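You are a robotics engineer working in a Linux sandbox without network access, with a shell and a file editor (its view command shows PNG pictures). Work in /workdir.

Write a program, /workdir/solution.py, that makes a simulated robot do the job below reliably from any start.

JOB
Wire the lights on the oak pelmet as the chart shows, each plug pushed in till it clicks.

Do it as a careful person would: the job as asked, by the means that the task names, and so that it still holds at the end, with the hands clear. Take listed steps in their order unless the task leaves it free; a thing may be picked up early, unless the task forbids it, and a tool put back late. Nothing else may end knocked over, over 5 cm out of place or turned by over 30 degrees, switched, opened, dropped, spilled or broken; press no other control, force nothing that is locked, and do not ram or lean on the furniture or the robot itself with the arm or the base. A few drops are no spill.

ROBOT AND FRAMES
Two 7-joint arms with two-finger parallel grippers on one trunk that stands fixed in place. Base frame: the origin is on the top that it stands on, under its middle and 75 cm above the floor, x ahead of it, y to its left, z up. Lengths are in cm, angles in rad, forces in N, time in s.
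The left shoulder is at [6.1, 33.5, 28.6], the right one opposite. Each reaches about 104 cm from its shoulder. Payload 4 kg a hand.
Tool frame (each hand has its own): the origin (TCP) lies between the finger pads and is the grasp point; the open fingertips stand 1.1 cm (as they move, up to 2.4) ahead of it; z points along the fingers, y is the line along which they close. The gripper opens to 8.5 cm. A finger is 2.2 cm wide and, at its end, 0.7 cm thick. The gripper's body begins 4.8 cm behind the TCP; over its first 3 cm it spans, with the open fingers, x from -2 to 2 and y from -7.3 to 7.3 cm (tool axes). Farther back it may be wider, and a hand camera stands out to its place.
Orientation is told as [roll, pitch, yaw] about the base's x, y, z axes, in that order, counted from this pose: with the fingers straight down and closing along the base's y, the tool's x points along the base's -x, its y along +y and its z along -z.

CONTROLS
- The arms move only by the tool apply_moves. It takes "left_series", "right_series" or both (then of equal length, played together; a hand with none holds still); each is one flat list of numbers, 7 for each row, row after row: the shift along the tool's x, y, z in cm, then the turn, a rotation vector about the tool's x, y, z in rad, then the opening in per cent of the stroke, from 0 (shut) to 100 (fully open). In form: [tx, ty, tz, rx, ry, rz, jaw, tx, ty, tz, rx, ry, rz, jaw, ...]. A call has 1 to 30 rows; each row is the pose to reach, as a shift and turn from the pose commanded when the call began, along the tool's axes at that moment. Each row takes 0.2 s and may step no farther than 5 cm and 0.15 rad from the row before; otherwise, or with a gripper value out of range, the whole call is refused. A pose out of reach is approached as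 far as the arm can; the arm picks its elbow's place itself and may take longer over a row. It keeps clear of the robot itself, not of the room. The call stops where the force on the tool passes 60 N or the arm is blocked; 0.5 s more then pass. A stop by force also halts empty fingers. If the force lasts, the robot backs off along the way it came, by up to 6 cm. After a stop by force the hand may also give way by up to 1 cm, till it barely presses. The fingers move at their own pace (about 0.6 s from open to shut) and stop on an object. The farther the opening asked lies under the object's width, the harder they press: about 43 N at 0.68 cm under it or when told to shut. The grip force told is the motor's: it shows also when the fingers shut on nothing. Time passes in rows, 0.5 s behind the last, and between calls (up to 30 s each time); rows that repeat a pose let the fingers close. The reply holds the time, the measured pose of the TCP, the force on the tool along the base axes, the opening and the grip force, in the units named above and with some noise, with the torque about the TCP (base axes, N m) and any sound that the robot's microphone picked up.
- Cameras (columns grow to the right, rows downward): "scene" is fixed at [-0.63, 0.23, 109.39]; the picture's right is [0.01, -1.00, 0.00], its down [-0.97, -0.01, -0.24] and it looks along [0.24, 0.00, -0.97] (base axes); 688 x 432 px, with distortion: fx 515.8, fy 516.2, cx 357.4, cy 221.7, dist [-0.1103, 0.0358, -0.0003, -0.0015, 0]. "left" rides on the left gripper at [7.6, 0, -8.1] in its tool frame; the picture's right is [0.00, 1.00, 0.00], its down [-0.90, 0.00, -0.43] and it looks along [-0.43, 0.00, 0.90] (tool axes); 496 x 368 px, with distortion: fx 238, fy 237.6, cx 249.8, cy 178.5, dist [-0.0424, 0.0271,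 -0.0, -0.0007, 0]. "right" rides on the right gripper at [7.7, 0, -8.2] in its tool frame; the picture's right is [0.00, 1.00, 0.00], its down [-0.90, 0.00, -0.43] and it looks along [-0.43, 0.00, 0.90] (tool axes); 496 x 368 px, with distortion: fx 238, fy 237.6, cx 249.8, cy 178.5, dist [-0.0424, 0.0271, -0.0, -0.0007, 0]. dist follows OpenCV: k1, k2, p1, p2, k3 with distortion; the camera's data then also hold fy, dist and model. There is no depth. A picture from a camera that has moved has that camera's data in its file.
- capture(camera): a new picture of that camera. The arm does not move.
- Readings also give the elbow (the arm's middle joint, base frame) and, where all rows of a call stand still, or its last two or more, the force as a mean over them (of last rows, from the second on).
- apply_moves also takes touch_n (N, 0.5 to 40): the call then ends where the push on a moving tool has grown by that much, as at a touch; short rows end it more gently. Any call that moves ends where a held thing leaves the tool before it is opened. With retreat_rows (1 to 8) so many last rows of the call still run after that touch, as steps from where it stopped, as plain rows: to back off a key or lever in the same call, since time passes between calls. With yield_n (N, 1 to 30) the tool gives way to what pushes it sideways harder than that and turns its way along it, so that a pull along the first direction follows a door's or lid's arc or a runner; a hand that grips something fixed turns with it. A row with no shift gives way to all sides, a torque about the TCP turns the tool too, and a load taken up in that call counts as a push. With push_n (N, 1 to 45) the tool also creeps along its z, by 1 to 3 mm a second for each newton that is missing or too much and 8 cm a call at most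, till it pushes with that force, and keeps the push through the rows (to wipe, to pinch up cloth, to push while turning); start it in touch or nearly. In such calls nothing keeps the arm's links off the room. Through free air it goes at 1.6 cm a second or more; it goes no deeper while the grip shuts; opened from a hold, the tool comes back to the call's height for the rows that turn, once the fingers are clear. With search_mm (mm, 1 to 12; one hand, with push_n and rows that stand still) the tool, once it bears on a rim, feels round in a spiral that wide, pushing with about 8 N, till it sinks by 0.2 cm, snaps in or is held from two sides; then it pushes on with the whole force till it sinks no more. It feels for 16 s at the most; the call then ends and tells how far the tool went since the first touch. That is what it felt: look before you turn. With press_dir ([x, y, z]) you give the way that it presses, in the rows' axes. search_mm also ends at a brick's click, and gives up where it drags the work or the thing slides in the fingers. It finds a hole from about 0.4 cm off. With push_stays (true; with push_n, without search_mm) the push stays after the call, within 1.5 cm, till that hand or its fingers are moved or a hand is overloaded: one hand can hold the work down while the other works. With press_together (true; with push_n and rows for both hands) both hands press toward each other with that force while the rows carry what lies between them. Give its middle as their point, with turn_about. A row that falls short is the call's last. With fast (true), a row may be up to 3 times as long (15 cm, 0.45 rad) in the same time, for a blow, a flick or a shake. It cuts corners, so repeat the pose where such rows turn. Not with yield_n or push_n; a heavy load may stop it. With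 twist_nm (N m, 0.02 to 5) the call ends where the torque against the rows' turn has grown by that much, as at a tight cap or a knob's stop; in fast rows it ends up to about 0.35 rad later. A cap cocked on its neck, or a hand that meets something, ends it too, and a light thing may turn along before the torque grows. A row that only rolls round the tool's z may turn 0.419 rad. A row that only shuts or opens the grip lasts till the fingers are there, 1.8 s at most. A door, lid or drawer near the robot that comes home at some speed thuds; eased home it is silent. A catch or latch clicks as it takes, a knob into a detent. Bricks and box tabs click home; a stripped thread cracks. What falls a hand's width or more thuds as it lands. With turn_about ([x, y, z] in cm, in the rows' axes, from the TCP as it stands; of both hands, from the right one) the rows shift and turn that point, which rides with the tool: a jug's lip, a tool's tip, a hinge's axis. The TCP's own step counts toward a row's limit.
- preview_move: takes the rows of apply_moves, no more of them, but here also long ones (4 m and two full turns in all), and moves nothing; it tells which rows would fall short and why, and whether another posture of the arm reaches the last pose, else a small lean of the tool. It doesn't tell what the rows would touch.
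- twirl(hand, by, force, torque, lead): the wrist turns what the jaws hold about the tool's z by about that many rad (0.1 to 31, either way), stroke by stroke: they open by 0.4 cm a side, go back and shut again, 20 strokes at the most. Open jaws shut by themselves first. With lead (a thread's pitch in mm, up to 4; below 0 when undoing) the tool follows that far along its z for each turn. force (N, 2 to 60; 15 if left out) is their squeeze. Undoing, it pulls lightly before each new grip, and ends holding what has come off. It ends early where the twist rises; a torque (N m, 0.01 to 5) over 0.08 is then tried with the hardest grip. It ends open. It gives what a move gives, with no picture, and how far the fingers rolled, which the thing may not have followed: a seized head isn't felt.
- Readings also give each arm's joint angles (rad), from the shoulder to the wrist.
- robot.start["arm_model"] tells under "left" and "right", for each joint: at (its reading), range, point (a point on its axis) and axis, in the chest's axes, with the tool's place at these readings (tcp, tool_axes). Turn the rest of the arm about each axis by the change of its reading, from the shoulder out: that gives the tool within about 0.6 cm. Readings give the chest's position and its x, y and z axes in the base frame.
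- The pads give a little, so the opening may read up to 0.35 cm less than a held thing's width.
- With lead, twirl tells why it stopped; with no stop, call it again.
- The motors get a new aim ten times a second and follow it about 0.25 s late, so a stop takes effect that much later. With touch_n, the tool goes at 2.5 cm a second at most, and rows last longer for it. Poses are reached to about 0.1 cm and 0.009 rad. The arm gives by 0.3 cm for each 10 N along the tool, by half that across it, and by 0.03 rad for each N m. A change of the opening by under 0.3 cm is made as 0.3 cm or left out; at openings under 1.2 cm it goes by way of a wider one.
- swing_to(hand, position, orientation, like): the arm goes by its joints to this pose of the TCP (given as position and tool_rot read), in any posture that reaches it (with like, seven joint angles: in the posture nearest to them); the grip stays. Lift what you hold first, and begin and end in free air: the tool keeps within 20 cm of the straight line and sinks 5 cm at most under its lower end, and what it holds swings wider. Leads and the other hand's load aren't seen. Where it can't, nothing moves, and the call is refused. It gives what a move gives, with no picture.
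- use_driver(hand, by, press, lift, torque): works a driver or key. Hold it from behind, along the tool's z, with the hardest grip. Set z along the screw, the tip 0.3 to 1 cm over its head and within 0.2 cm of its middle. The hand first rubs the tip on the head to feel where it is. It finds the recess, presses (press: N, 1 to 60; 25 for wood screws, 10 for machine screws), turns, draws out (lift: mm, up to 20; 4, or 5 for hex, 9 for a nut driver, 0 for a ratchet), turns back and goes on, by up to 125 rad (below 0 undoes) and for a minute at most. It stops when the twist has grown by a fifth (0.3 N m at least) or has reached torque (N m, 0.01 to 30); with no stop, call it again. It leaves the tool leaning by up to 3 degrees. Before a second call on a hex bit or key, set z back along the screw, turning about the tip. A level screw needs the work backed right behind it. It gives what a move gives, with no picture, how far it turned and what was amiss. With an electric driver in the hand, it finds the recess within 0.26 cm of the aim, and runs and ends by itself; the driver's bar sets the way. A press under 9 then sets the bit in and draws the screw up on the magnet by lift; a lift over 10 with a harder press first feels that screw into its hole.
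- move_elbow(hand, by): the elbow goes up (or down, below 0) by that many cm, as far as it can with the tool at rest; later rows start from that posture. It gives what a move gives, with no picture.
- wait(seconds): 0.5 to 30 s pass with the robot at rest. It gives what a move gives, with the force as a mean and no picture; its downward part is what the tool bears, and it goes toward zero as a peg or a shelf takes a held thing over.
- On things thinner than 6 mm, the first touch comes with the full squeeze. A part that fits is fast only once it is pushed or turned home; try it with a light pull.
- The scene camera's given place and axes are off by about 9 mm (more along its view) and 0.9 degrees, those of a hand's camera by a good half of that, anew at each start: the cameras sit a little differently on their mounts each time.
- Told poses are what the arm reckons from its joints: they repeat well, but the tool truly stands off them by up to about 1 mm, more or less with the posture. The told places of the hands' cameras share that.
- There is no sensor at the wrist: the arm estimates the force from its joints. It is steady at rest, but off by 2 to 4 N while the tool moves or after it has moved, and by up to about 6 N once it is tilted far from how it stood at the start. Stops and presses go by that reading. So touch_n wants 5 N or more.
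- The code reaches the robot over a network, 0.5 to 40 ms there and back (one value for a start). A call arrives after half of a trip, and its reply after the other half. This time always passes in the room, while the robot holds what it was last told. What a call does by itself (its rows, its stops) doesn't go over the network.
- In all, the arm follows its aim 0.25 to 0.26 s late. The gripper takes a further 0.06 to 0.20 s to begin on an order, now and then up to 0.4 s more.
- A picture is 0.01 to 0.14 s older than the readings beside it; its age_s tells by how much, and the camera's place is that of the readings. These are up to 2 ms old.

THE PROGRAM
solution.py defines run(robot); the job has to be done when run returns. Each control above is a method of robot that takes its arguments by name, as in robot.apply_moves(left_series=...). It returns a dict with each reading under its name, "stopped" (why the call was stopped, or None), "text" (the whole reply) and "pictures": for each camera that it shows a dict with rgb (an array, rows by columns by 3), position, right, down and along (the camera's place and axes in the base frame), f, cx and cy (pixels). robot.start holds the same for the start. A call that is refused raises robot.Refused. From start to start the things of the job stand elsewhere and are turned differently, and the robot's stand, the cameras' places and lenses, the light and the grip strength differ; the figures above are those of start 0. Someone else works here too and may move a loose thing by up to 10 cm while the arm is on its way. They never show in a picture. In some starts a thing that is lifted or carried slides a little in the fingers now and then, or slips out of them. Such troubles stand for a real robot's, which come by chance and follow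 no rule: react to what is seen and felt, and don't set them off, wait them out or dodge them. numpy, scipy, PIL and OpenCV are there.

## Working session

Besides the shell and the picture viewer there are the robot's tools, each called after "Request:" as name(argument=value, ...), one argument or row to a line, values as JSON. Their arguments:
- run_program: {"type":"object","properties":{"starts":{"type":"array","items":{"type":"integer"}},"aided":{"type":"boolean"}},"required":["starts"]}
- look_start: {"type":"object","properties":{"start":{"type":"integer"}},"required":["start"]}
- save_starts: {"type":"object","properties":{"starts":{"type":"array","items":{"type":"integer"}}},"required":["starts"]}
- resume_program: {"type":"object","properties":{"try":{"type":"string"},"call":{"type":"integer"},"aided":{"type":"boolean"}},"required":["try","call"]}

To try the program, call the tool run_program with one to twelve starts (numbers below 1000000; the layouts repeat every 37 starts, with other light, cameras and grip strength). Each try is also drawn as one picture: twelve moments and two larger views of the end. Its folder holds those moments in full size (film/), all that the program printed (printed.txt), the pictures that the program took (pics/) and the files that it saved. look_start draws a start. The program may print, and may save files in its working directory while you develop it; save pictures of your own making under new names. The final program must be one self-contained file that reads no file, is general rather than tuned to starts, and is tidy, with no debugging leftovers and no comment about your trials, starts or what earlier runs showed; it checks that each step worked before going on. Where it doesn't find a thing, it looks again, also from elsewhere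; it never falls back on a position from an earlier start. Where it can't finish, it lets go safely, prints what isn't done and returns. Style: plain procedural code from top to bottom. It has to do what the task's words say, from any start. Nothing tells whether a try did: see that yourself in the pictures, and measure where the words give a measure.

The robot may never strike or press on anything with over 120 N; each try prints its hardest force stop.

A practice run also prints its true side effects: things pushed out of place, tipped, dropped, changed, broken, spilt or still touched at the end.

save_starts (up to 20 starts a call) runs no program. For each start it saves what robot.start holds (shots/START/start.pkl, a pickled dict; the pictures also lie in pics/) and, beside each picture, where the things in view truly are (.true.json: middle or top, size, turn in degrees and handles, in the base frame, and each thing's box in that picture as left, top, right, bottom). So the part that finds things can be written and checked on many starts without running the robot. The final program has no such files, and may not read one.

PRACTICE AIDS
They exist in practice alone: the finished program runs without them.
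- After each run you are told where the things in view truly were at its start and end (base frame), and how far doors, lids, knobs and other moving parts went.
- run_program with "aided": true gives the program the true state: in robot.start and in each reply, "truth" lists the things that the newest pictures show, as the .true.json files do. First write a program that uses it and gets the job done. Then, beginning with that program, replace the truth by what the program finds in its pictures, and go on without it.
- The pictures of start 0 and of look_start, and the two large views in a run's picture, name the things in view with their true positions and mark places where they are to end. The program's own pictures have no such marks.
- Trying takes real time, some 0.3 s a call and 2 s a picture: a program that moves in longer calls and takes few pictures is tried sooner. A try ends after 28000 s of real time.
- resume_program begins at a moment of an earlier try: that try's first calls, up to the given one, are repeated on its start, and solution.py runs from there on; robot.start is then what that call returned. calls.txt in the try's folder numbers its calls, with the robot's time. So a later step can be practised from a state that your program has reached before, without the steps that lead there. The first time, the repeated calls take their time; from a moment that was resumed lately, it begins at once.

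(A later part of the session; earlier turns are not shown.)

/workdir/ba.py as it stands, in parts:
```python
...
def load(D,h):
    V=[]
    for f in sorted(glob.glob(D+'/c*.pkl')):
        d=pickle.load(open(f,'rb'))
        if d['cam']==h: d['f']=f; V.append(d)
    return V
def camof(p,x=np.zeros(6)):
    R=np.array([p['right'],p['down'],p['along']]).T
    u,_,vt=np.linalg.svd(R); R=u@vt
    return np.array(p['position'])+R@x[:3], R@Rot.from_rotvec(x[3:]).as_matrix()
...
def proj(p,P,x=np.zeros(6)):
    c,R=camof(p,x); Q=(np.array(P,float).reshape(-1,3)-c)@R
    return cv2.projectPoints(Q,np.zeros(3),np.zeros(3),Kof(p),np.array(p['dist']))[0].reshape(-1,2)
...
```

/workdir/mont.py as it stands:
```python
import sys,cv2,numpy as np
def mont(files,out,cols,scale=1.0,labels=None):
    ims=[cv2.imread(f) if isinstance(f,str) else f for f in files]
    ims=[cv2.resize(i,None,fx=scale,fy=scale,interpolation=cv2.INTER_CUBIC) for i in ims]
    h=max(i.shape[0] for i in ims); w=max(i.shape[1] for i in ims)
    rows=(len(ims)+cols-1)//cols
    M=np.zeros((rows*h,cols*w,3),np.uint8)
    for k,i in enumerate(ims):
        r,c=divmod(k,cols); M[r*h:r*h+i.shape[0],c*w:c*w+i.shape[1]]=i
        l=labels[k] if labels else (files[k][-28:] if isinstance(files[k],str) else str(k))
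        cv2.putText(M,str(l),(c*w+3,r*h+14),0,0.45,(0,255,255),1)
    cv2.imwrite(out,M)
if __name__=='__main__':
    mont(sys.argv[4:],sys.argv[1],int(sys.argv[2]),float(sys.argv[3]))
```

View /workdir/v/a.png

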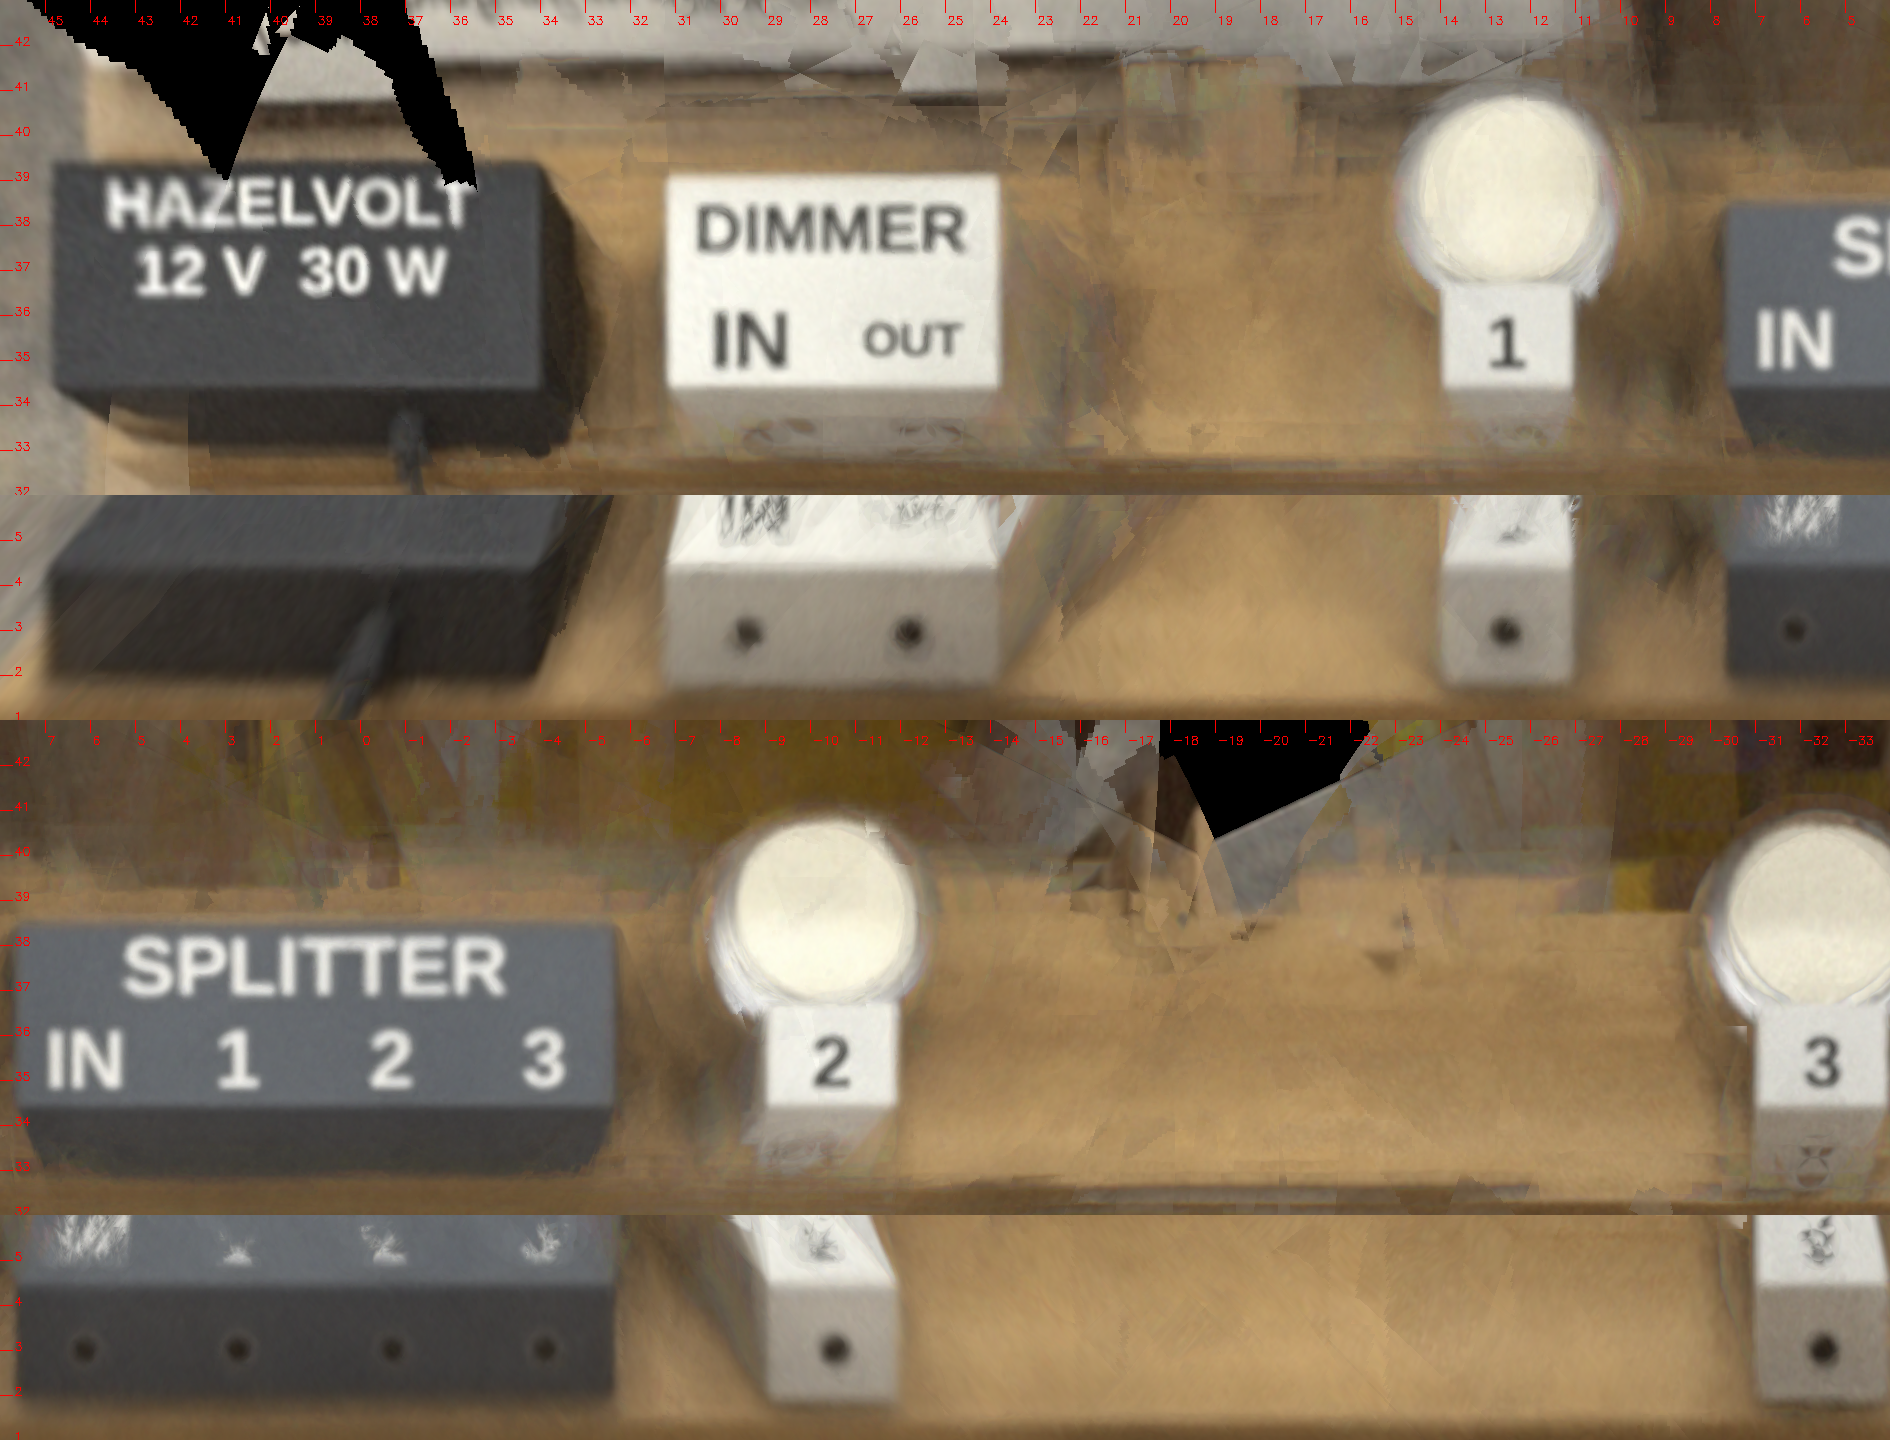

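```bash
cd /workdir; cat > ba2.py <<'E'
from ba import *
D='runs/004_start0'
YS=np.array([29.3,25.7,12.5,6.1,2.7,-0.7,-4.1,-10.5,-32.5])
def hole(p,x,P):
    k=25; g=np.arange(-25,26)/k
    Y,Z=np.meshgrid(P[1]-g,P[2]-g); uv=proj(p,np.dstack([0*Y+P[0],Y,Z]),x).reshape(51,51,2).astype(np.float32)
    if uv.min()<0 or uv[...,0].max()>495 or uv[...,1].max()>367: return
    im=cv2.remap(np.log(p['rgb'].astype(np.float32).mean(2)+10),uv[...,0],uv[...,1],cv2.INTER_CUBIC)
    r=cv2.GaussianBlur(im,(0,0),7)-cv2.GaussianBlur(im,(0,0),4)
    i,j=np.unravel_index(np.argmax(r[15:36,15:36]),(21,21)); i+=15;j+=15
    if r[i,j]<0.04 or min(i,j)==15 or max(i,j)==35: return
    di=(r[i-1,j]-r[i+1,j])/(2*(r[i-1,j]-2*r[i,j]+r[i+1,j])); dj=(r[i,j-1]-r[i,j+1])/(2*(r[i,j-1]-2*r[i,j]+r[i,j+1]))
    return proj(p,[P[0],P[1]-(j+dj-25)/k,P[2]-(i+di-25)/k],x)[0],r[i,j]
O=[];X=[]
for hi,h in enumerate(('left','right')):
    V=load(D,h)[:21]; x=np.load(f'{D}/x_{h}.npy'); X.append(x)
    gs=[cv2.cvtColor(v['pic']['rgb'],cv2.COLOR_RGB2GRAY) for v in V]
    mask=(np.max(gs[1:],0)>120).astype(np.uint8); mask=cv2.erode(mask,np.ones((15,15)))
    for v in V:
        for k,y in enumerate(YS):
            P=np.array([34.6,y,3.1]); c,R=camof(v['pic'],x); d=P-c
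            if d[0]/np.linalg.norm(d)<0.33: continue
            r=hole(v['pic'],x,P)
            if r is None or not mask[int(r[0][1]),int(r[0][0])]: continue
            O.append((hi,v,k,r[0],r[1]))
def res(z):
    e=[proj(v['pic'],[z[12],z[14+k],z[13]],z[6*hi:6*hi+6])[0]-uv for hi,v,k,uv,_ in O]
    return np.concatenate(e)
z=np.r_[X[0],X[1],34.6,3.1,YS]
s=least_squares(res,z,loss='soft_l1',f_scale=0.3)
print(len(O),np.round(s.x,3),np.median(abs(s.fun)))
e=s.fun.reshape(-1,2)
for k in range(9): print(k,[(o[0],np.round(ee,1).tolist(),round(float(o[4]),2)) for o,ee in zip(O,e) if o[2]==k][:12])
np.save(f'{D}/x2.npy',s.x)
E
python3 ba2.py
```

```text
118 [ 8.8000e-02  5.2600e-01 -1.1790e+00 -5.0000e-03  4.0000e-03 -3.0000e-03
  2.8800e-01 -5.2700e-01  5.0400e-01 -5.0000e-03 -0.0000e+00  9.0000e-03
  3.4398e+01  2.9280e+00  2.9316e+01  2.5733e+01  1.2517e+01  6.1120e+00
  2.7090e+00 -6.8500e-01 -4.0950e+00 -1.0486e+01 -3.2467e+01] 0.1679541728543228
0 [(0, [0.5, -0.2], 0.48), (0, [-0.4, 0.5], 0.39), (0, [0.2, 0.2], 0.4), (0, [-0.5, 0.0], 0.38)]
1 [(0, [0.8, -0.0], 0.45), (0, [-0.2, 0.7], 0.43), (0, [0.7, -0.1], 0.4), (0, [-0.1, -0.0], 0.41), (0, [0.1, 0.5], 0.41), (1, [-0.6, 0.2], 0.43), (1, [-0.2, 0.2], 0.26)]
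2 [(0, [0.7, 0.5], 0.39), (0, [0.5, 0.2], 0.24), (0, [-0.0, -0.1], 0.48), (0, [0.1, 0.1], 0.44), (0, [0.0, 0.4], 0.38), (0, [0.2, 0.2], 0.29), (0, [-0.4, 0.3], 0.44), (0, [-0.1, -0.1], 0.27), (0, [0.5, 0.1], 0.21), (1, [0.4, 0.2], 0.23), (1, [-0.1, 0.1], 0.5), (1, [-0.5, 0.3], 0.3)]
3 [(0, [-0.2, -0.1], 0.18), (0, [0.2, 0.3], 0.11), (0, [0.3, 0.1], 0.18), (0, [-0.1, -0.2], 0.16), (0, [-0.4, 0.5], 0.2), (0, [-0.2, -0.3], 0.12), (0, [0.1, -0.1], 0.16), (0, [-0.1, 0.0], 0.17), (0, [0.0, 0.0], 0.08), (1, [0.3, -0.1], 0.18), (1, [0.0, -0.3], 0.23), (1, [0.2, -0.1], 0.08)]
4 [(0, [0.1, -0.1], 0.31), (0, [-0.2, -0.1], 0.2), (0, [0.1, 0.2], 0.1), (0, [0.1, -0.0], 0.23), (0, [-0.1, -0.1], 0.18), (0, [-0.2, 0.1], 0.16), (0, [-0.2, -0.1], 0.11), (0, [-0.3, 0.0], 0.19), (0, [-0.0, 0.0], 0.09), (0, [0.1, -0.0], 0.09), (1, [0.4, -0.1], 0.22), (1, [-0.4, -0.2], 0.2)]
5 [(0, [-0.1, -0.0], 0.14), (0, [0.2, 0.1], 0.13), (0, [0.1, 0.2], 0.06), (0, [-0.0, 0.1], 0.23), (0, [-0.1, -0.2], 0.28), (0, [-0.3, 0.2], 0.14), (0, [-0.1, -0.3], 0.12), (0, [0.6, -0.5], 0.11), (0, [0.2, 0.1], 0.12), (1, [-0.3, -0.1], 0.14), (1, [0.0, -0.1], 0.29), (1, [0.2, 0.2], 0.17)]
6 [(0, [-0.5, -0.3], 0.2), (0, [-0.7, 0.7], 0.12), (0, [-0.2, -0.2], 0.11), (0, [0.2, -0.3], 0.17), (0, [0.3, -0.3], 0.14), (0, [0.0, -0.1], 0.17), (0, [-0.0, -0.1], 0.11), (0, [0.3, -0.0], 0.11), (1, [0.9, -0.2], 0.18), (1, [-0.0, -0.0], 0.17), (1, [-0.2, -0.1], 0.2), (1, [0.1, -0.0], 0.11)]
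7 [(0, [-0.2, -0.0], 0.4), (0, [-0.7, -0.5], 0.4), (0, [-0.2, -0.2], 0.25), (0, [0.0, -0.2], 0.44), (0, [0.5, -0.2], 0.44), (0, [-0.4, 0.1], 0.37), (0, [0.2, 0.0], 0.29), (0, [0.4, -0.0], 0.3), (1, [0.7, -0.3], 0.43), (1, [0.3, -0.1], 0.45), (1, [0.1, -0.2], 0.39), (1, [0.1, 0.1], 0.31)]
8 [(1, [-0.2, -0.2], 0.44), (1, [0.0, 0.1], 0.42), (1, [-0.0, 0.2], 0.36), (1, [0.3, 0.4], 0.3)]
```

```bash
cd /workdir; cat > lib0.py <<'E'
import numpy as np, cv2, pickle
from scipy.spatial.transform import Rotation as Rot
R0=np.diag([-1.,1.,-1.])
def rot(roll=0,pitch=0,yaw=0): return Rot.from_euler('xyz',[roll,pitch,yaw]).as_matrix()@R0
S={}
def meas(h,r=None):
    r=r or S['last']
    return np.array(r[h+'_position']),rot(*r[h+'_tool_rot'])
def init(robot):
    S['robot']=robot; S['last']=robot.start; S['n']=0
    for h in ('left','right'):
        S[h]={'jaw':min(100,robot.start[h+'_finger_gap']/8.5*100)}
        S[h]['p'],S[h]['R']=meas(h)
def rep(h,r,tag,verbose=False):
    print(tag,h,'->',r[h+'_position'],r[h+'_tool_rot'],'F',r[h+'_contact_force'],'T',r[h+'_torque'],'gap',r[h+'_finger_gap'],r[h+'_finger_force'],'t',r['time'],r['stopped'])
    extra=[l for l in r['text'].split('\n') if not l.startswith(('left_','right_','time:','chest','left joints allow','right joints allow'))]
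    if extra: print('    ##',extra,[k for k in r if not k.startswith(('left','right','chest','time','text','truth','pictures','stopped'))])
def move(h,p=None,R=None,jaw=None,step=4.0,hold=0,**kw):
    a=S[h]; p0,Rm=a['p'],a['R']
    p=p0 if p is None else np.array(p,float); R=Rm if R is None else R
    jaw=a['jaw'] if jaw is None else jaw
    d=Rm.T@(p-p0); w=Rot.from_matrix(Rm.T@R).as_rotvec()
    n=int(max(1,np.ceil(np.linalg.norm(d)/step-1e-6),np.ceil(np.linalg.norm(w)/0.14)))
    rows=[]
    for i in list(range(1,n+1))+[n]*hold: rows+=list(d*i/n)+list(w*i/n)+[jaw]
    r=S['robot'].apply_moves(**{h+'_series':[float(x) for x in rows]},**kw)
    S['last']=r; a['jaw']=jaw; a['p'],a['R']=p,R
    if r['stopped'] or 'out of reach' in r['text'] or 'push_n' in kw: a['p'],a['R']=meas(h)
    rep(h,r,f'move {np.round(p,2)} {kw or ""}')
    return r
def rel(h,d,**kw): return move(h,S[h]['p']+d,**kw)
def cap(c,name=None):
    r=S['robot'].capture(camera=c)
    name=name or 'c%03d'%S['n']; S['n']+=1
    d={k:v for k,v in S['last'].items() if k!='pictures'}; d['pic']=r['pictures'][c]; d['cam']=c; d['truth']=r.get('truth')
    pickle.dump(d,open(f'{name}.pkl','wb'))
    return r
def plugs(r,col):
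    T=r['truth']; T=T['things'] if isinstance(T,dict) else T
    return [t for t in T if t['name']==col+' plug']
def show(r,col): print('      TRUTH',[{k:v for k,v in t.items() if k not in('box','name','size')} for t in plugs(r,col)])
E
cat > ex3.py <<'E'
def run(robot):
    init(robot)
    h='right'
    move(h,[29.4,-0.5,10],rot(),jaw=40); r=cap(h); show(r,'blue')
    move(h,[29.4,-0.5,2.6],step=2); r=cap(h); show(r,'blue')
    move(h,jaw=0,hold=1); r=cap(h); show(r,'blue')
    move(h,[29.4,-0.5,5.05]); r=cap(h); show(r,'blue')
    move(h,[30.5,-4.1,5.05]); r=cap(h); show(r,'blue')
    for i in range(18):
        r=rel(h,[0.15,0,0],hold=2)
        f=r[h+'_contact_force']
        r=cap(h); show(r,'blue')
        if np.linalg.norm(f)>35: break
    move(h,jaw=30,hold=1); r=cap(h); show(r,'blue')
    rel(h,[0,0,6]); r=cap(h); show(r,'blue')
E
cat lib0.py ex3.py > solution.py
```

```text
(no output)
```

Request:
run_program(
  starts=[0],
  aided=true,
)

```text
start 0: the program ran to its end; ended at 31 s after 50 calls; force stops 0; side effects: none; picture: runs/005_start0/film.png
truly, at the start (base frame, cm): black lead middle [23.4, 36.2, 0.7]; black plug middle [25.3, 31.5, 0.7], turned -87.0 degrees; red lead middle [11.2, 22.9, 0.3]; red plug middle [19.2, 26.5, 0.7], turned -93.0 degrees; red plug middle [18.7, 18.5, 0.7], turned -93.0 degrees; white lead middle [11.4, -2.1, 0.3]; white plug middle [21.6, 3.3, 0.7], turned -103.0 degrees; white plug middle [18.4, -11.4, 0.7], turned -103.0 degrees; blue lead middle [21.1, -11.4, 0.3]; blue plug middle [30.4, -0.5, 0.7], turned -90.0 degrees; blue plug middle [30.3, -17.5, 0.7], turned -90.0 degrees; yellow lead middle [18.1, -31.1, 0.3]; yellow plug middle [26.0, -27.5, 0.7], turned -93.0 degrees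; yellow plug middle [25.6, -35.5, 0.7], turned -93.0 degrees; wiring chart middle [54.0, 29.2, 12.1], turned -89.0 degrees; sealant gun middle [67.5, -9.0, 12.6], turned -180.0 degrees
truly, at the end (base frame, cm): black lead middle [23.4, 36.2, 0.7]; black plug middle [25.3, 31.5, 0.7], turned -87.0 degrees; red lead middle [11.2, 22.9, 0.3]; red plug middle [19.2, 26.5, 0.7], turned -93.0 degrees; red plug middle [18.7, 18.5, 0.7], turned -93.0 degrees; white lead middle [11.5, -2.2, 0.3]; white plug middle [21.6, 3.3, 0.7], turned -103.0 degrees; white plug middle [18.5, -11.4, 0.7], turned -102.0 degrees; blue lead middle [22.0, -12.1, 0.9]; blue plug middle [33.1, -4.1, 3.1], turned -90.0 degrees; blue plug middle [30.3, -17.5, 0.7], turned -90.0 degrees; yellow lead middle [18.1, -31.1, 0.3]; yellow plug middle [26.0, -27.5, 0.7], turned -93.0 degrees; yellow plug middle [25.6, -35.5, 0.7], turned -93.0 degrees; wiring chart middle [54.0, 29.2, 12.1], turned -89.0 degrees; note clip middle [37.6, -40.0, 3.4], turned -90.0 degrees
 None
      TRUTH [{'centre': [32.7, -4.1, 3.1], 'yaw': -90.0, 'tilt': 89, 'foot_top_z': [2.4, 3.8]}, {'centre': [30.3, -17.5, 0.7], 'yaw': -90.0, 'tilt': 90, 'foot_top_z': [0.0, 1.3]}]
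move [32.6  -4.1   5.05]  right -> [32.06, -4.11, 5.05] [-0.003, 0.011, 0.007] F [-9.3, 0.4, 2.7] T [-0.02, 0.15, 0.01] gap 1.4 42.7 t 23.4 None
    ## ['heard: snap'] ['heard']
      TRUTH [{'centre': [33.1, -4.1, 3.1], 'yaw': -90.0, 'tilt': 89, 'foot_top_z': [2.4, 3.8]}, {'centre': [30.3, -17.5, 0.7], 'yaw': -90.0, 'tilt': 90, 'foot_top_z': [0.0, 1.3]}]
move [32.75 -4.1   5.05]  right -> [32.1, -4.11, 5.05] [-0.003, 0.011, 0.007] F [-11.8, 0.8, 3.2] T [-0.1, 0.1, -0.07] gap 1.4 42.9 t 24.5 None
      TRUTH [{'centre': [33.1, -4.1, 3.1], 'yaw': -90.0, 'tilt': 89, 'foot_top_z': [2.4, 3.8]}, {'centre': [30.3, -17.5, 0.7], 'yaw': -90.0, 'tilt': 90, 'foot_top_z': [0.0, 1.3]}]
move [32.9  -4.1   5.05]  right -> [32.11, -4.11, 5.05] [-0.005, 0.012, 0.007] F [-14.2, 0.8, 3.9] T [-0.11, 0.1, -0.12] gap 1.4 42.6 t 25.7 None
      TRUTH [{'centre': [33.1, -4.1, 3.1], 'yaw': -90.0, 'tilt': 89, 'foot_top_z': [2.4, 3.8]}, {'centre': [30.3, -17.5, 0.7], 'yaw': -90.0, 'tilt': 90, 'foot_top_z': [0.0, 1.3]}]
move [33.05 -4.1   5.05]  right -> [32.11, -4.11, 5.05] [-0.005, 0.014, 0.007] F [-15.9, 0.8, 4.2] T [-0.1, 0.09, -0.13] gap 1.4 42.4 t 26.9 None
      TRUTH [{'centre': [33.1, -4.1, 3.1], 'yaw': -90.0, 'tilt': 89, 'foot_top_z': [2.4, 3.8]}, {'centre': [30.3, -17.5, 0.7], 'yaw': -90.0, 'tilt': 90, 'foot_top_z': [0.0, 1.3]}]
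move [33.2  -4.1   5.05]  right -> [32.14, -4.09, 5.06] [-0.005, 0.018, 0.007] F [-19.1, 0.7, 5.1] T [-0.11, 0.13, -0.13] gap 1.4 42.6 t 28.1 None
      TRUTH [{'centre': [33.1, -4.1, 3.1], 'yaw': -90.0, 'tilt': 89, 'foot_top_z': [2.4, 3.8]}, {'centre': [30.3, -17.5, 0.7], 'yaw': -90.0, 'tilt': 90, 'foot_top_z': [0.0, 1.3]}]
move [33.2  -4.1   5.05]  right -> [32.14, -4.09, 5.06] [-0.005, 0.018, 0.007] F [0.3, 0.9, -0.1] T [-0.19, -0.01, -0.03] gap 2.56 0.1 t 29.7 None
      TRUTH [{'centre': [33.1, -4.1, 3.1], 'yaw': -90.0, 'tilt': 89, 'foot_top_z': [2.4, 3.8]}, {'centre': [30.3, -17.5, 0.7], 'yaw': -90.0, 'tilt': 90, 'foot_top_z': [0.0, 1.3]}]
move [33.2  -4.1  11.05]  right -> [33.22, -4.12, 11.04] [0.003, -0.004, 0.0] F [1.5, -0.1, -0.4] T [-0.04, 0.09, -0.05] gap 2.56 0.0 t 30.7 None
      TRUTH [{'centre': [33.1, -4.1, 3.1], 'yaw': -90.0, 'tilt': 89, 'foot_top_z': [2.4, 3.8]}, {'centre': [30.3, -17.5, 0.7], 'yaw': -90.0, 'tilt': 90, 'foot_top_z': [0.0, 1.3]}]
```

```bash
cd /workdir; cat > sh.py <<'E'
import sys,glob,pickle,cv2
from mont import mont
D=sorted(glob.glob('runs/*'))[-1] if sys.argv[1]=='-' else glob.glob(f'runs/{sys.argv[1]}*')[0]
crop=[int(a) for a in sys.argv[2].split(',')]; sc=float(sys.argv[3]); cols=int(sys.argv[4])
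ids=[int(a) for a in sys.argv[5:]] or range(len(glob.glob(D+'/c*.pkl')))
ims=[pickle.load(open(f'{D}/c{i:03d}.pkl','rb'))['pic']['rgb'][::-1,::-1,::-1][crop[1]:crop[1]+crop[3],crop[0]:crop[0]+crop[2]].copy() for i in ids]
mont(ims,'v/a.png',cols,sc,list(ids))
E
D=$(ls -d runs/* | tail -1); cat $D/printed.txt | cut -c1-250; python3 sh.py - 146,30,200,200 2.4 4 0 1 2 3 4 6 8 10 12 14 15 16
```

```text
move [29.4 -0.5 10. ]  right -> [29.36, -0.46, 9.98] [-0.002, 0.0, 0.004] F [1.3, -0.8, -0.2] T [0.22, 0.09, 0.01] gap 3.36 0.1 t 2.5 None
      TRUTH [{'centre': [30.4, -0.5, 0.7], 'yaw': -90.0, 'tilt': 90, 'foot_top_z': [0.0, 1.3]}, {'centre': [30.3, -17.5, 0.7], 'yaw': -90.0, 'tilt': 90, 'foot_top_z': [0.0, 1.3]}]
move [29.4 -0.5  2.6]  right -> [29.38, -0.53, 2.6] [-0.002, 0.002, 0.004] F [1.9, -0.7, -0.3] T [0.09, 0.15, 0.07] gap 3.36 0.0 t 3.9 None
      TRUTH [{'centre': [30.4, -0.5, 0.7], 'yaw': -90.0, 'tilt': 90, 'foot_top_z': [0.0, 1.3]}, {'centre': [30.3, -17.5, 0.7], 'yaw': -90.0, 'tilt': 90, 'foot_top_z': [0.0, 1.3]}]
move [29.4 -0.5  2.6]  right -> [29.34, -0.53, 2.59] [-0.002, 0.002, 0.004] F [1.6, -0.5, -0.3] T [0.03, 0.11, 0.08] gap 1.4 43.1 t 5.3 None
      TRUTH [{'centre': [30.4, -0.5, 0.7], 'yaw': -90.0, 'tilt': 90, 'foot_top_z': [0.0, 1.3]}, {'centre': [30.3, -17.5, 0.7], 'yaw': -90.0, 'tilt': 90, 'foot_top_z': [0.0, 1.3]}]
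move [29.4  -0.5   5.05]  right -> [29.36, -0.54, 5.1] [0.0, 0.002, 0.004] F [1.9, -0.3, -0.3] T [0.08, 0.17, -0.07] gap 1.4 43.0 t 6.0 None
      TRUTH [{'centre': [30.4, -0.5, 3.2], 'yaw': -90.0, 'tilt': 90, 'foot_top_z': [2.5, 3.8]}, {'centre': [30.3, -17.5, 0.7], 'yaw': -90.0, 'tilt': 90, 'foot_top_z': [0.0, 1.3]}]
move [30.5  -4.1   5.05]  right -> [30.47, -4.16, 5.05] [0.0, 0.002, 0.004] F [1.7, 0.1, -1.3] T [0.06, 0.21, -0.05] gap 1.4 42.8 t 6.8 None
      TRUTH [{'centre': [31.5, -4.2, 3.1], 'yaw': -90.0, 'tilt': 90, 'foot_top_z': [2.5, 3.8]}, {'centre': [30.3, -17.5, 0.7], 'yaw': -90.0, 'tilt': 90, 'foot_top_z': [0.0, 1.3]}]
move [30.65 -4.1   5.05]  right -> [30.68, -4.16, 5.01] [-0.002, 0.002, 0.004] F [1.6, 0.0, -1.9] T [0.05, 0.17, -0.03] gap 1.4 42.8 t 8.0 None
      TRUTH [{'centre': [31.7, -4.1, 3.1], 'yaw': -90.0, 'tilt': 90, 'foot_top_z': [2.4, 3.7]}, {'centre': [30.3, -17.5, 0.7], 'yaw': -90.0, 'tilt': 90, 'foot_top_z': [0.0, 1.3]}]
move [30.8  -4.1   5.05]  right -> [30.85, -4.15, 5.01] [-0.002, 0.002, 0.004] F [0.1, -0.5, -1.5] T [0.08, -0.04, 0.01] gap 1.4 43.0 t 9.2 None
      TRUTH [{'centre': [31.9, -4.1, 3.1], 'yaw': -90.0, 'tilt': 90, 'foot_top_z': [2.4, 3.7]}, {'centre': [30.3, -17.5, 0.7], 'yaw': -90.0, 'tilt': 90, 'foot_top_z': [0.0, 1.3]}]
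move [30.95 -4.1   5.05]  right -> [30.93, -4.13, 5.0] [-0.002, 0.002, 0.004] F [-0.6, -0.5, -1.5] T [0.06, -0.17, 0.01] gap 1.4 43.1 t 10.4 None
      TRUTH [{'centre': [31.9, -4.1, 3.1], 'yaw': -90.0, 'tilt': 90, 'foot_top_z': [2.4, 3.7]}, {'centre': [30.3, -17.5, 0.7], 'yaw': -90.0, 'tilt': 90, 'foot_top_z': [0.0, 1.3]}]
move [31.1  -4.1   5.05]  right -> [31.04, -4.14, 5.02] [-0.002, 0.002, 0.004] F [-0.2, 0.0, -1.3] T [0.01, -0.17, 0.03] gap 1.4 42.5 t 11.6 None
      TRUTH [{'centre': [32.1, -4.1, 3.1], 'yaw': -90.0, 'tilt': 90, 'foot_top_z': [2.5, 3.8]}, {'centre': [30.3, -17.5, 0.7], 'yaw': -90.0, 'tilt': 90, 'foot_top_z': [0.0, 1.3]}]
move [31.25 -4.1   5.05]  right -> [31.22, -4.11, 5.03] [-0.002, 0.002, 0.004] F [0.0, -0.1, -0.2] T [0.18, 0.03, 0.02] gap 1.4 42.8 t 12.7 None
      TRUTH [{'centre': [32.2, -4.1, 3.1], 'yaw': -90.0, 'tilt': 90, 'foot_top_z': [2.5, 3.8]}, {'centre': [30.3, -17.5, 0.7], 'yaw': -90.0, 'tilt': 90, 'foot_top_z': [0.0, 1.3]}]
move [31.4  -4.1   5.05]  right -> [31.3, -4.11, 5.02] [-0.002, 0.003, 0.004] F [-2.4, -0.2, 1.2] T [0.08, -0.01, 0.01] gap 1.4 42.8 t 13.9 None
      TRUTH [{'centre': [32.3, -4.1, 3.1], 'yaw': -90.0, 'tilt': 90, 'foot_top_z': [2.5, 3.8]}, {'centre': [30.3, -17.5, 0.7], 'yaw': -90.0, 'tilt': 90, 'foot_top_z': [0.0, 1.3]}]
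move [31.55 -4.1   5.05]  right -> [31.35, -4.1, 5.03] [-0.002, 0.003, 0.004] F [-3.6, -0.2, 1.5] T [0.1, -0.02, 0.03] gap 1.4 42.6 t 15.1 None
      TRUTH [{'centre': [32.4, -4.1, 3.1], 'yaw': -90.0, 'tilt': 90, 'foot_top_z': [2.4, 3.8]}, {'centre': [30.3, -17.5, 0.7], 'yaw': -90.0, 'tilt': 90, 'foot_top_z': [0.0, 1.3]}]
move [31.7  -4.1   5.05]  right -> [31.43, -4.09, 5.04] [-0.002, 0.005, 0.004] F [-6.3, -0.3, 1.7] T [0.1, -0.15, 0.0] gap 1.4 43.0 t 16.3 None
      TRUTH [{'centre': [32.4, -4.1, 3.1], 'yaw': -90.0, 'tilt': 90, 'foot_top_z': [2.4, 3.8]}, {'centre': [30.3, -17.5, 0.7], 'yaw': -90.0, 'tilt': 90, 'foot_top_z': [0.0, 1.3]}]
move [31.85 -4.1   5.05]  right -> [31.5, -4.09, 5.04] [-0.002, 0.007, 0.005] F [-6.9, -0.6, 1.7] T [0.13, -0.05, 0.0] gap 1.4 42.6 t 17.5 None
      TRUTH [{'centre': [32.5, -4.1, 3.1], 'yaw': -90.0, 'tilt': 90, 'foot_top_z': [2.5, 3.8]}, {'centre': [30.3, -17.5, 0.7], 'yaw': -90.0, 'tilt': 90, 'foot_top_z': [0.0, 1.3]}]
move [32.   -4.1   5.05]  right -> [31.56, -4.11, 5.05] [-0.004, 0.009, 0.005] F [-8.9, -0.5, 2.6] T [0.08, -0.05, 0.01] gap 1.4 42.5 t 18.6 None
      TRUTH [{'centre': [32.6, -4.1, 3.1], 'yaw': -90.0, 'tilt': 90, 'foot_top_z': [2.4, 3.8]}, {'centre': [30.3, -17.5, 0.7], 'yaw': -90.0, 'tilt': 90, 'foot_top_z': [0.0, 1.3]}]
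move [32.15 -4.1   5.05]  right -> [31.61, -4.12, 5.05] [-0.004, 0.01, 0.007] F [-10.4, -0.4, 3.0] T [0.04, 0.03, 0.0] gap 1.4 42.9 t 19.8 None
      TRUTH [{'centre': [32.6, -4.1, 3.1], 'yaw': -90.0, 'tilt': 89, 'foot_top_z': [2.4, 3.8]}, {'centre': [30.3, -17.5, 0.7], 'yaw': -90.0, 'tilt': 90, 'foot_top_z': [0.0, 1.3]}]
move [32.3  -4.1   5.05]  right -> [31.66, -4.12, 5.05] [-0.004, 0.012, 0.009] F [-12.3, -0.8, 3.4] T [0.1, 0.01, -0.02] gap 1.4 43.1 t 21.0 None
      TRUTH [{'centre': [32.7, -4.1, 3.1], 'yaw': -90.0, 'tilt': 89, 'foot_top_z': [2.4, 3.8]}, {'centre': [30.3, -17.5, 0.7], 'yaw': -90.0, 'tilt': 90, 'foot_top_z': [0.0, 1.3]}]
move [32.45 -4.1   5.05]  right -> [31.71, -4.12, 5.05] [-0.005, 0.014, 0.009] F [-14.3, -1.0, 3.7] T [0.15, -0.05, -0.06] gap 1.4 43.1 t 22.2 None
      TRUTH [{'centre': [32.7, -4.1, 3.1], 'yaw': -90.0, 'tilt': 89, 'foot_top_z': [2.4, 3.8]}, {'centre': [30.3, -17.5, 0.7], 'yaw': -90.0, 'tilt': 90, 'foot_top_z': [0.0, 1.3]}]
move [32.6  -4.1   5.05]  right -> [32.06, -4.11, 5.05] [-0.003, 0.011, 0.007] F [-9.3, 0.4, 2.7] T [-0.02, 0.15, 0.01] gap 1.4 42.7 t 23.4 None
    ## ['heard: snap'] ['heard']
      TRUTH [{'centre': [33.1, -4.1, 3.1], 'yaw': -90.0, 'tilt': 89, 'foot_top_z': [2.4, 3.8]}, {'centre': [30.3, -17.5, 0.7], 'yaw': -90.0, 'tilt': 90, 'foot_top_z': [0.0, 1.3]}]
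move [32.75 -4.1   5.05]  right -> [32.1, -4.11, 5.05] [-0.003, 0.011, 0.007] F [-11.8, 0.8, 3.2] T [-0.1, 0.1, -0.07] gap 1.4 42.9 t 24.5 None
      TRUTH [{'centre': [33.1, -4.1, 3.1], 'yaw': -90.0, 'tilt': 89, 'foot_top_z': [2.4, 3.8]}, {'centre': [30.3, -17.5, 0.7], 'yaw': -90.0, 'tilt': 90, 'foot_top_z': [0.0, 1.3]}]
move [32.9  -4.1   5.05]  right -> [32.11, -4.11, 5.05] [-0.005, 0.012, 0.007] F [-14.2, 0.8, 3.9] T [-0.11, 0.1, -0.12] gap 1.4 42.6 t 25.7 None
      TRUTH [{'centre': [33.1, -4.1, 3.1], 'yaw': -90.0, 'tilt': 89, 'foot_top_z': [2.4, 3.8]}, {'centre': [30.3, -17.5, 0.7], 'yaw': -90.0, 'tilt': 90, 'foot_top_z': [0.0, 1.3]}]
move [33.05 -4.1   5.05]  right -> [32.11, -4.11, 5.05] [-0.005, 0.014, 0.007] F [-15.9, 0.8, 4.2] T [-0.1, 0.09, -0.13] gap 1.4 42.4 t 26.9 None
      TRUTH [{'centre': [33.1, -4.1, 3.1], 'yaw': -90.0, 'tilt': 89, 'foot_top_z': [2.4, 3.8]}, {'centre': [30.3, -17.5, 0.7], 'yaw': -90.0, 'tilt': 90, 'foot_top_z': [0.0, 1.3]}]
move [33.2  -4.1   5.05]  right -> [32.14, -4.09, 5.06] [-0.005, 0.018, 0.007] F [-19.1, 0.7, 5.1] T [-0.11, 0.13, -0.13] gap 1.4 42.6 t 28.1 None
      TRUTH [{'centre': [33.1, -4.1, 3.1], 'yaw': -90.0, 'tilt': 89, 'foot_top_z': [2.4, 3.8]}, {'centre': [30.3, -17.5, 0.7], 'yaw': -90.0, 'tilt': 90, 'foot_top_z': [0.0, 1.3]}]
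move [33.2  -4.1   5.05]  right -> [32.14, -4.09, 5.06] [-0.005, 0.018, 0.007] F [0.3, 0.9, -0.1] T [-0.19, -0.01, -0.03] gap 2.56 0.1 t 29.7 None
      TRUTH [{'centre': [33.1, -4.1, 3.1], 'yaw': -90.0, 'tilt': 89, 'foot_top_z': [2.4, 3.8]}, {'centre': [30.3, -17.5, 0.7], 'yaw': -90.0, 'tilt': 90, 'foot_top_z': [0.0, 1.3]}]
move [33.2  -4.1  11.05]  right -> [33.22, -4.12, 11.04] [0.003, -0.004, 0.0] F [1.5, -0.1, -0.4] T [-0.04, 0.09, -0.05] gap 2.56 0.0 t 30.7 None
      TRUTH [{'centre': [33.1, -4.1, 3.1], 'yaw': -90.0, 'tilt': 89, 'foot_top_z': [2.4, 3.8]}, {'centre': [30.3, -17.5, 0.7], 'yaw': -90.0, 'tilt': 90, 'foot_top_z': [0.0, 1.3]}]
```

View /workdir/v/a.png

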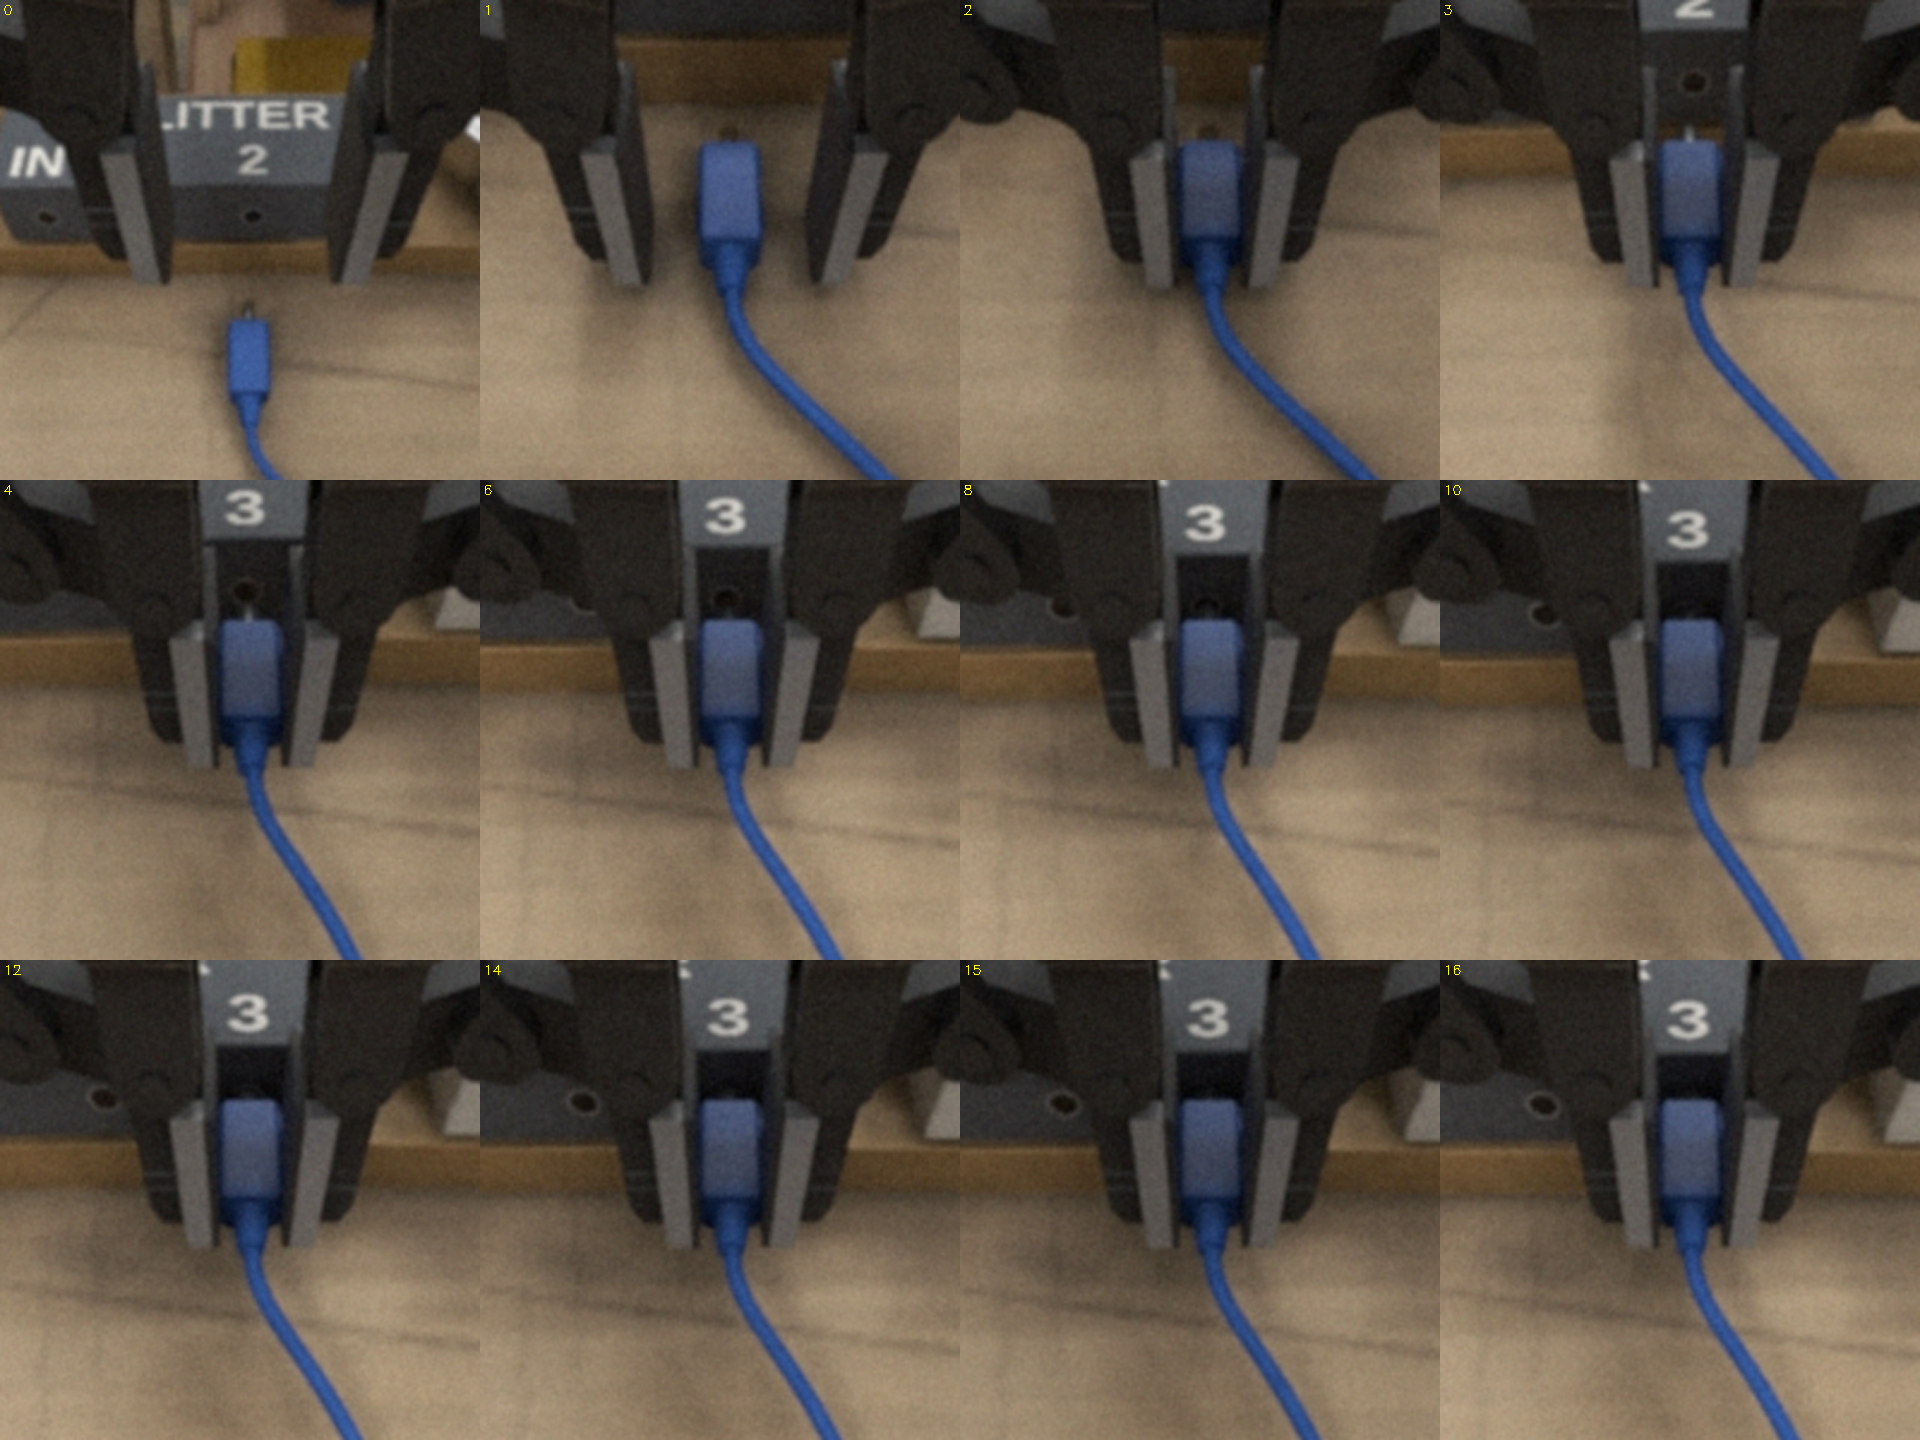

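```bash
cd /workdir; cat > ex3.py <<'E'
def run(robot):
    init(robot)
    h='right'
    move(h,[29.4,-0.5,10],rot(),jaw=40)
    move(h,[29.4,-0.5,2.6],step=2)
    move(h,jaw=0,hold=1)
    move(h,[29.4,-0.5,5.05])
    for dy,dz in ((0.1,0),(0.2,0),(0.3,0),(0.4,0),(0,0.1),(0,0.2),(0,0.3),(0,-0.15),(0,-0.25),(0,-0.35)):
        print('OFFSET',dy,dz)
        move(h,[30.4,-4.1+dy,5.05+dz])
        move(h,[31.7,-4.1+dy,5.05+dz],step=0.3,hold=2)
        r=cap(h); show(r,'blue')
        move(h,[30.4,-4.1+dy,5.05+dz])
    move(h,[30.7,-4.1+0.3,5.05+0.3])
    move(h,hold=3,push_n=25,search_mm=6,press_dir=[-1,0,0]); r=cap(h); show(r,'blue')
    move(h,jaw=30,hold=1); r=cap(h); show(r,'blue')
    rel(h,[0,0,6]); r=cap(h); show(r,'blue')
E
cat lib0.py ex3.py > solution.py
```

```text
(no output)
```

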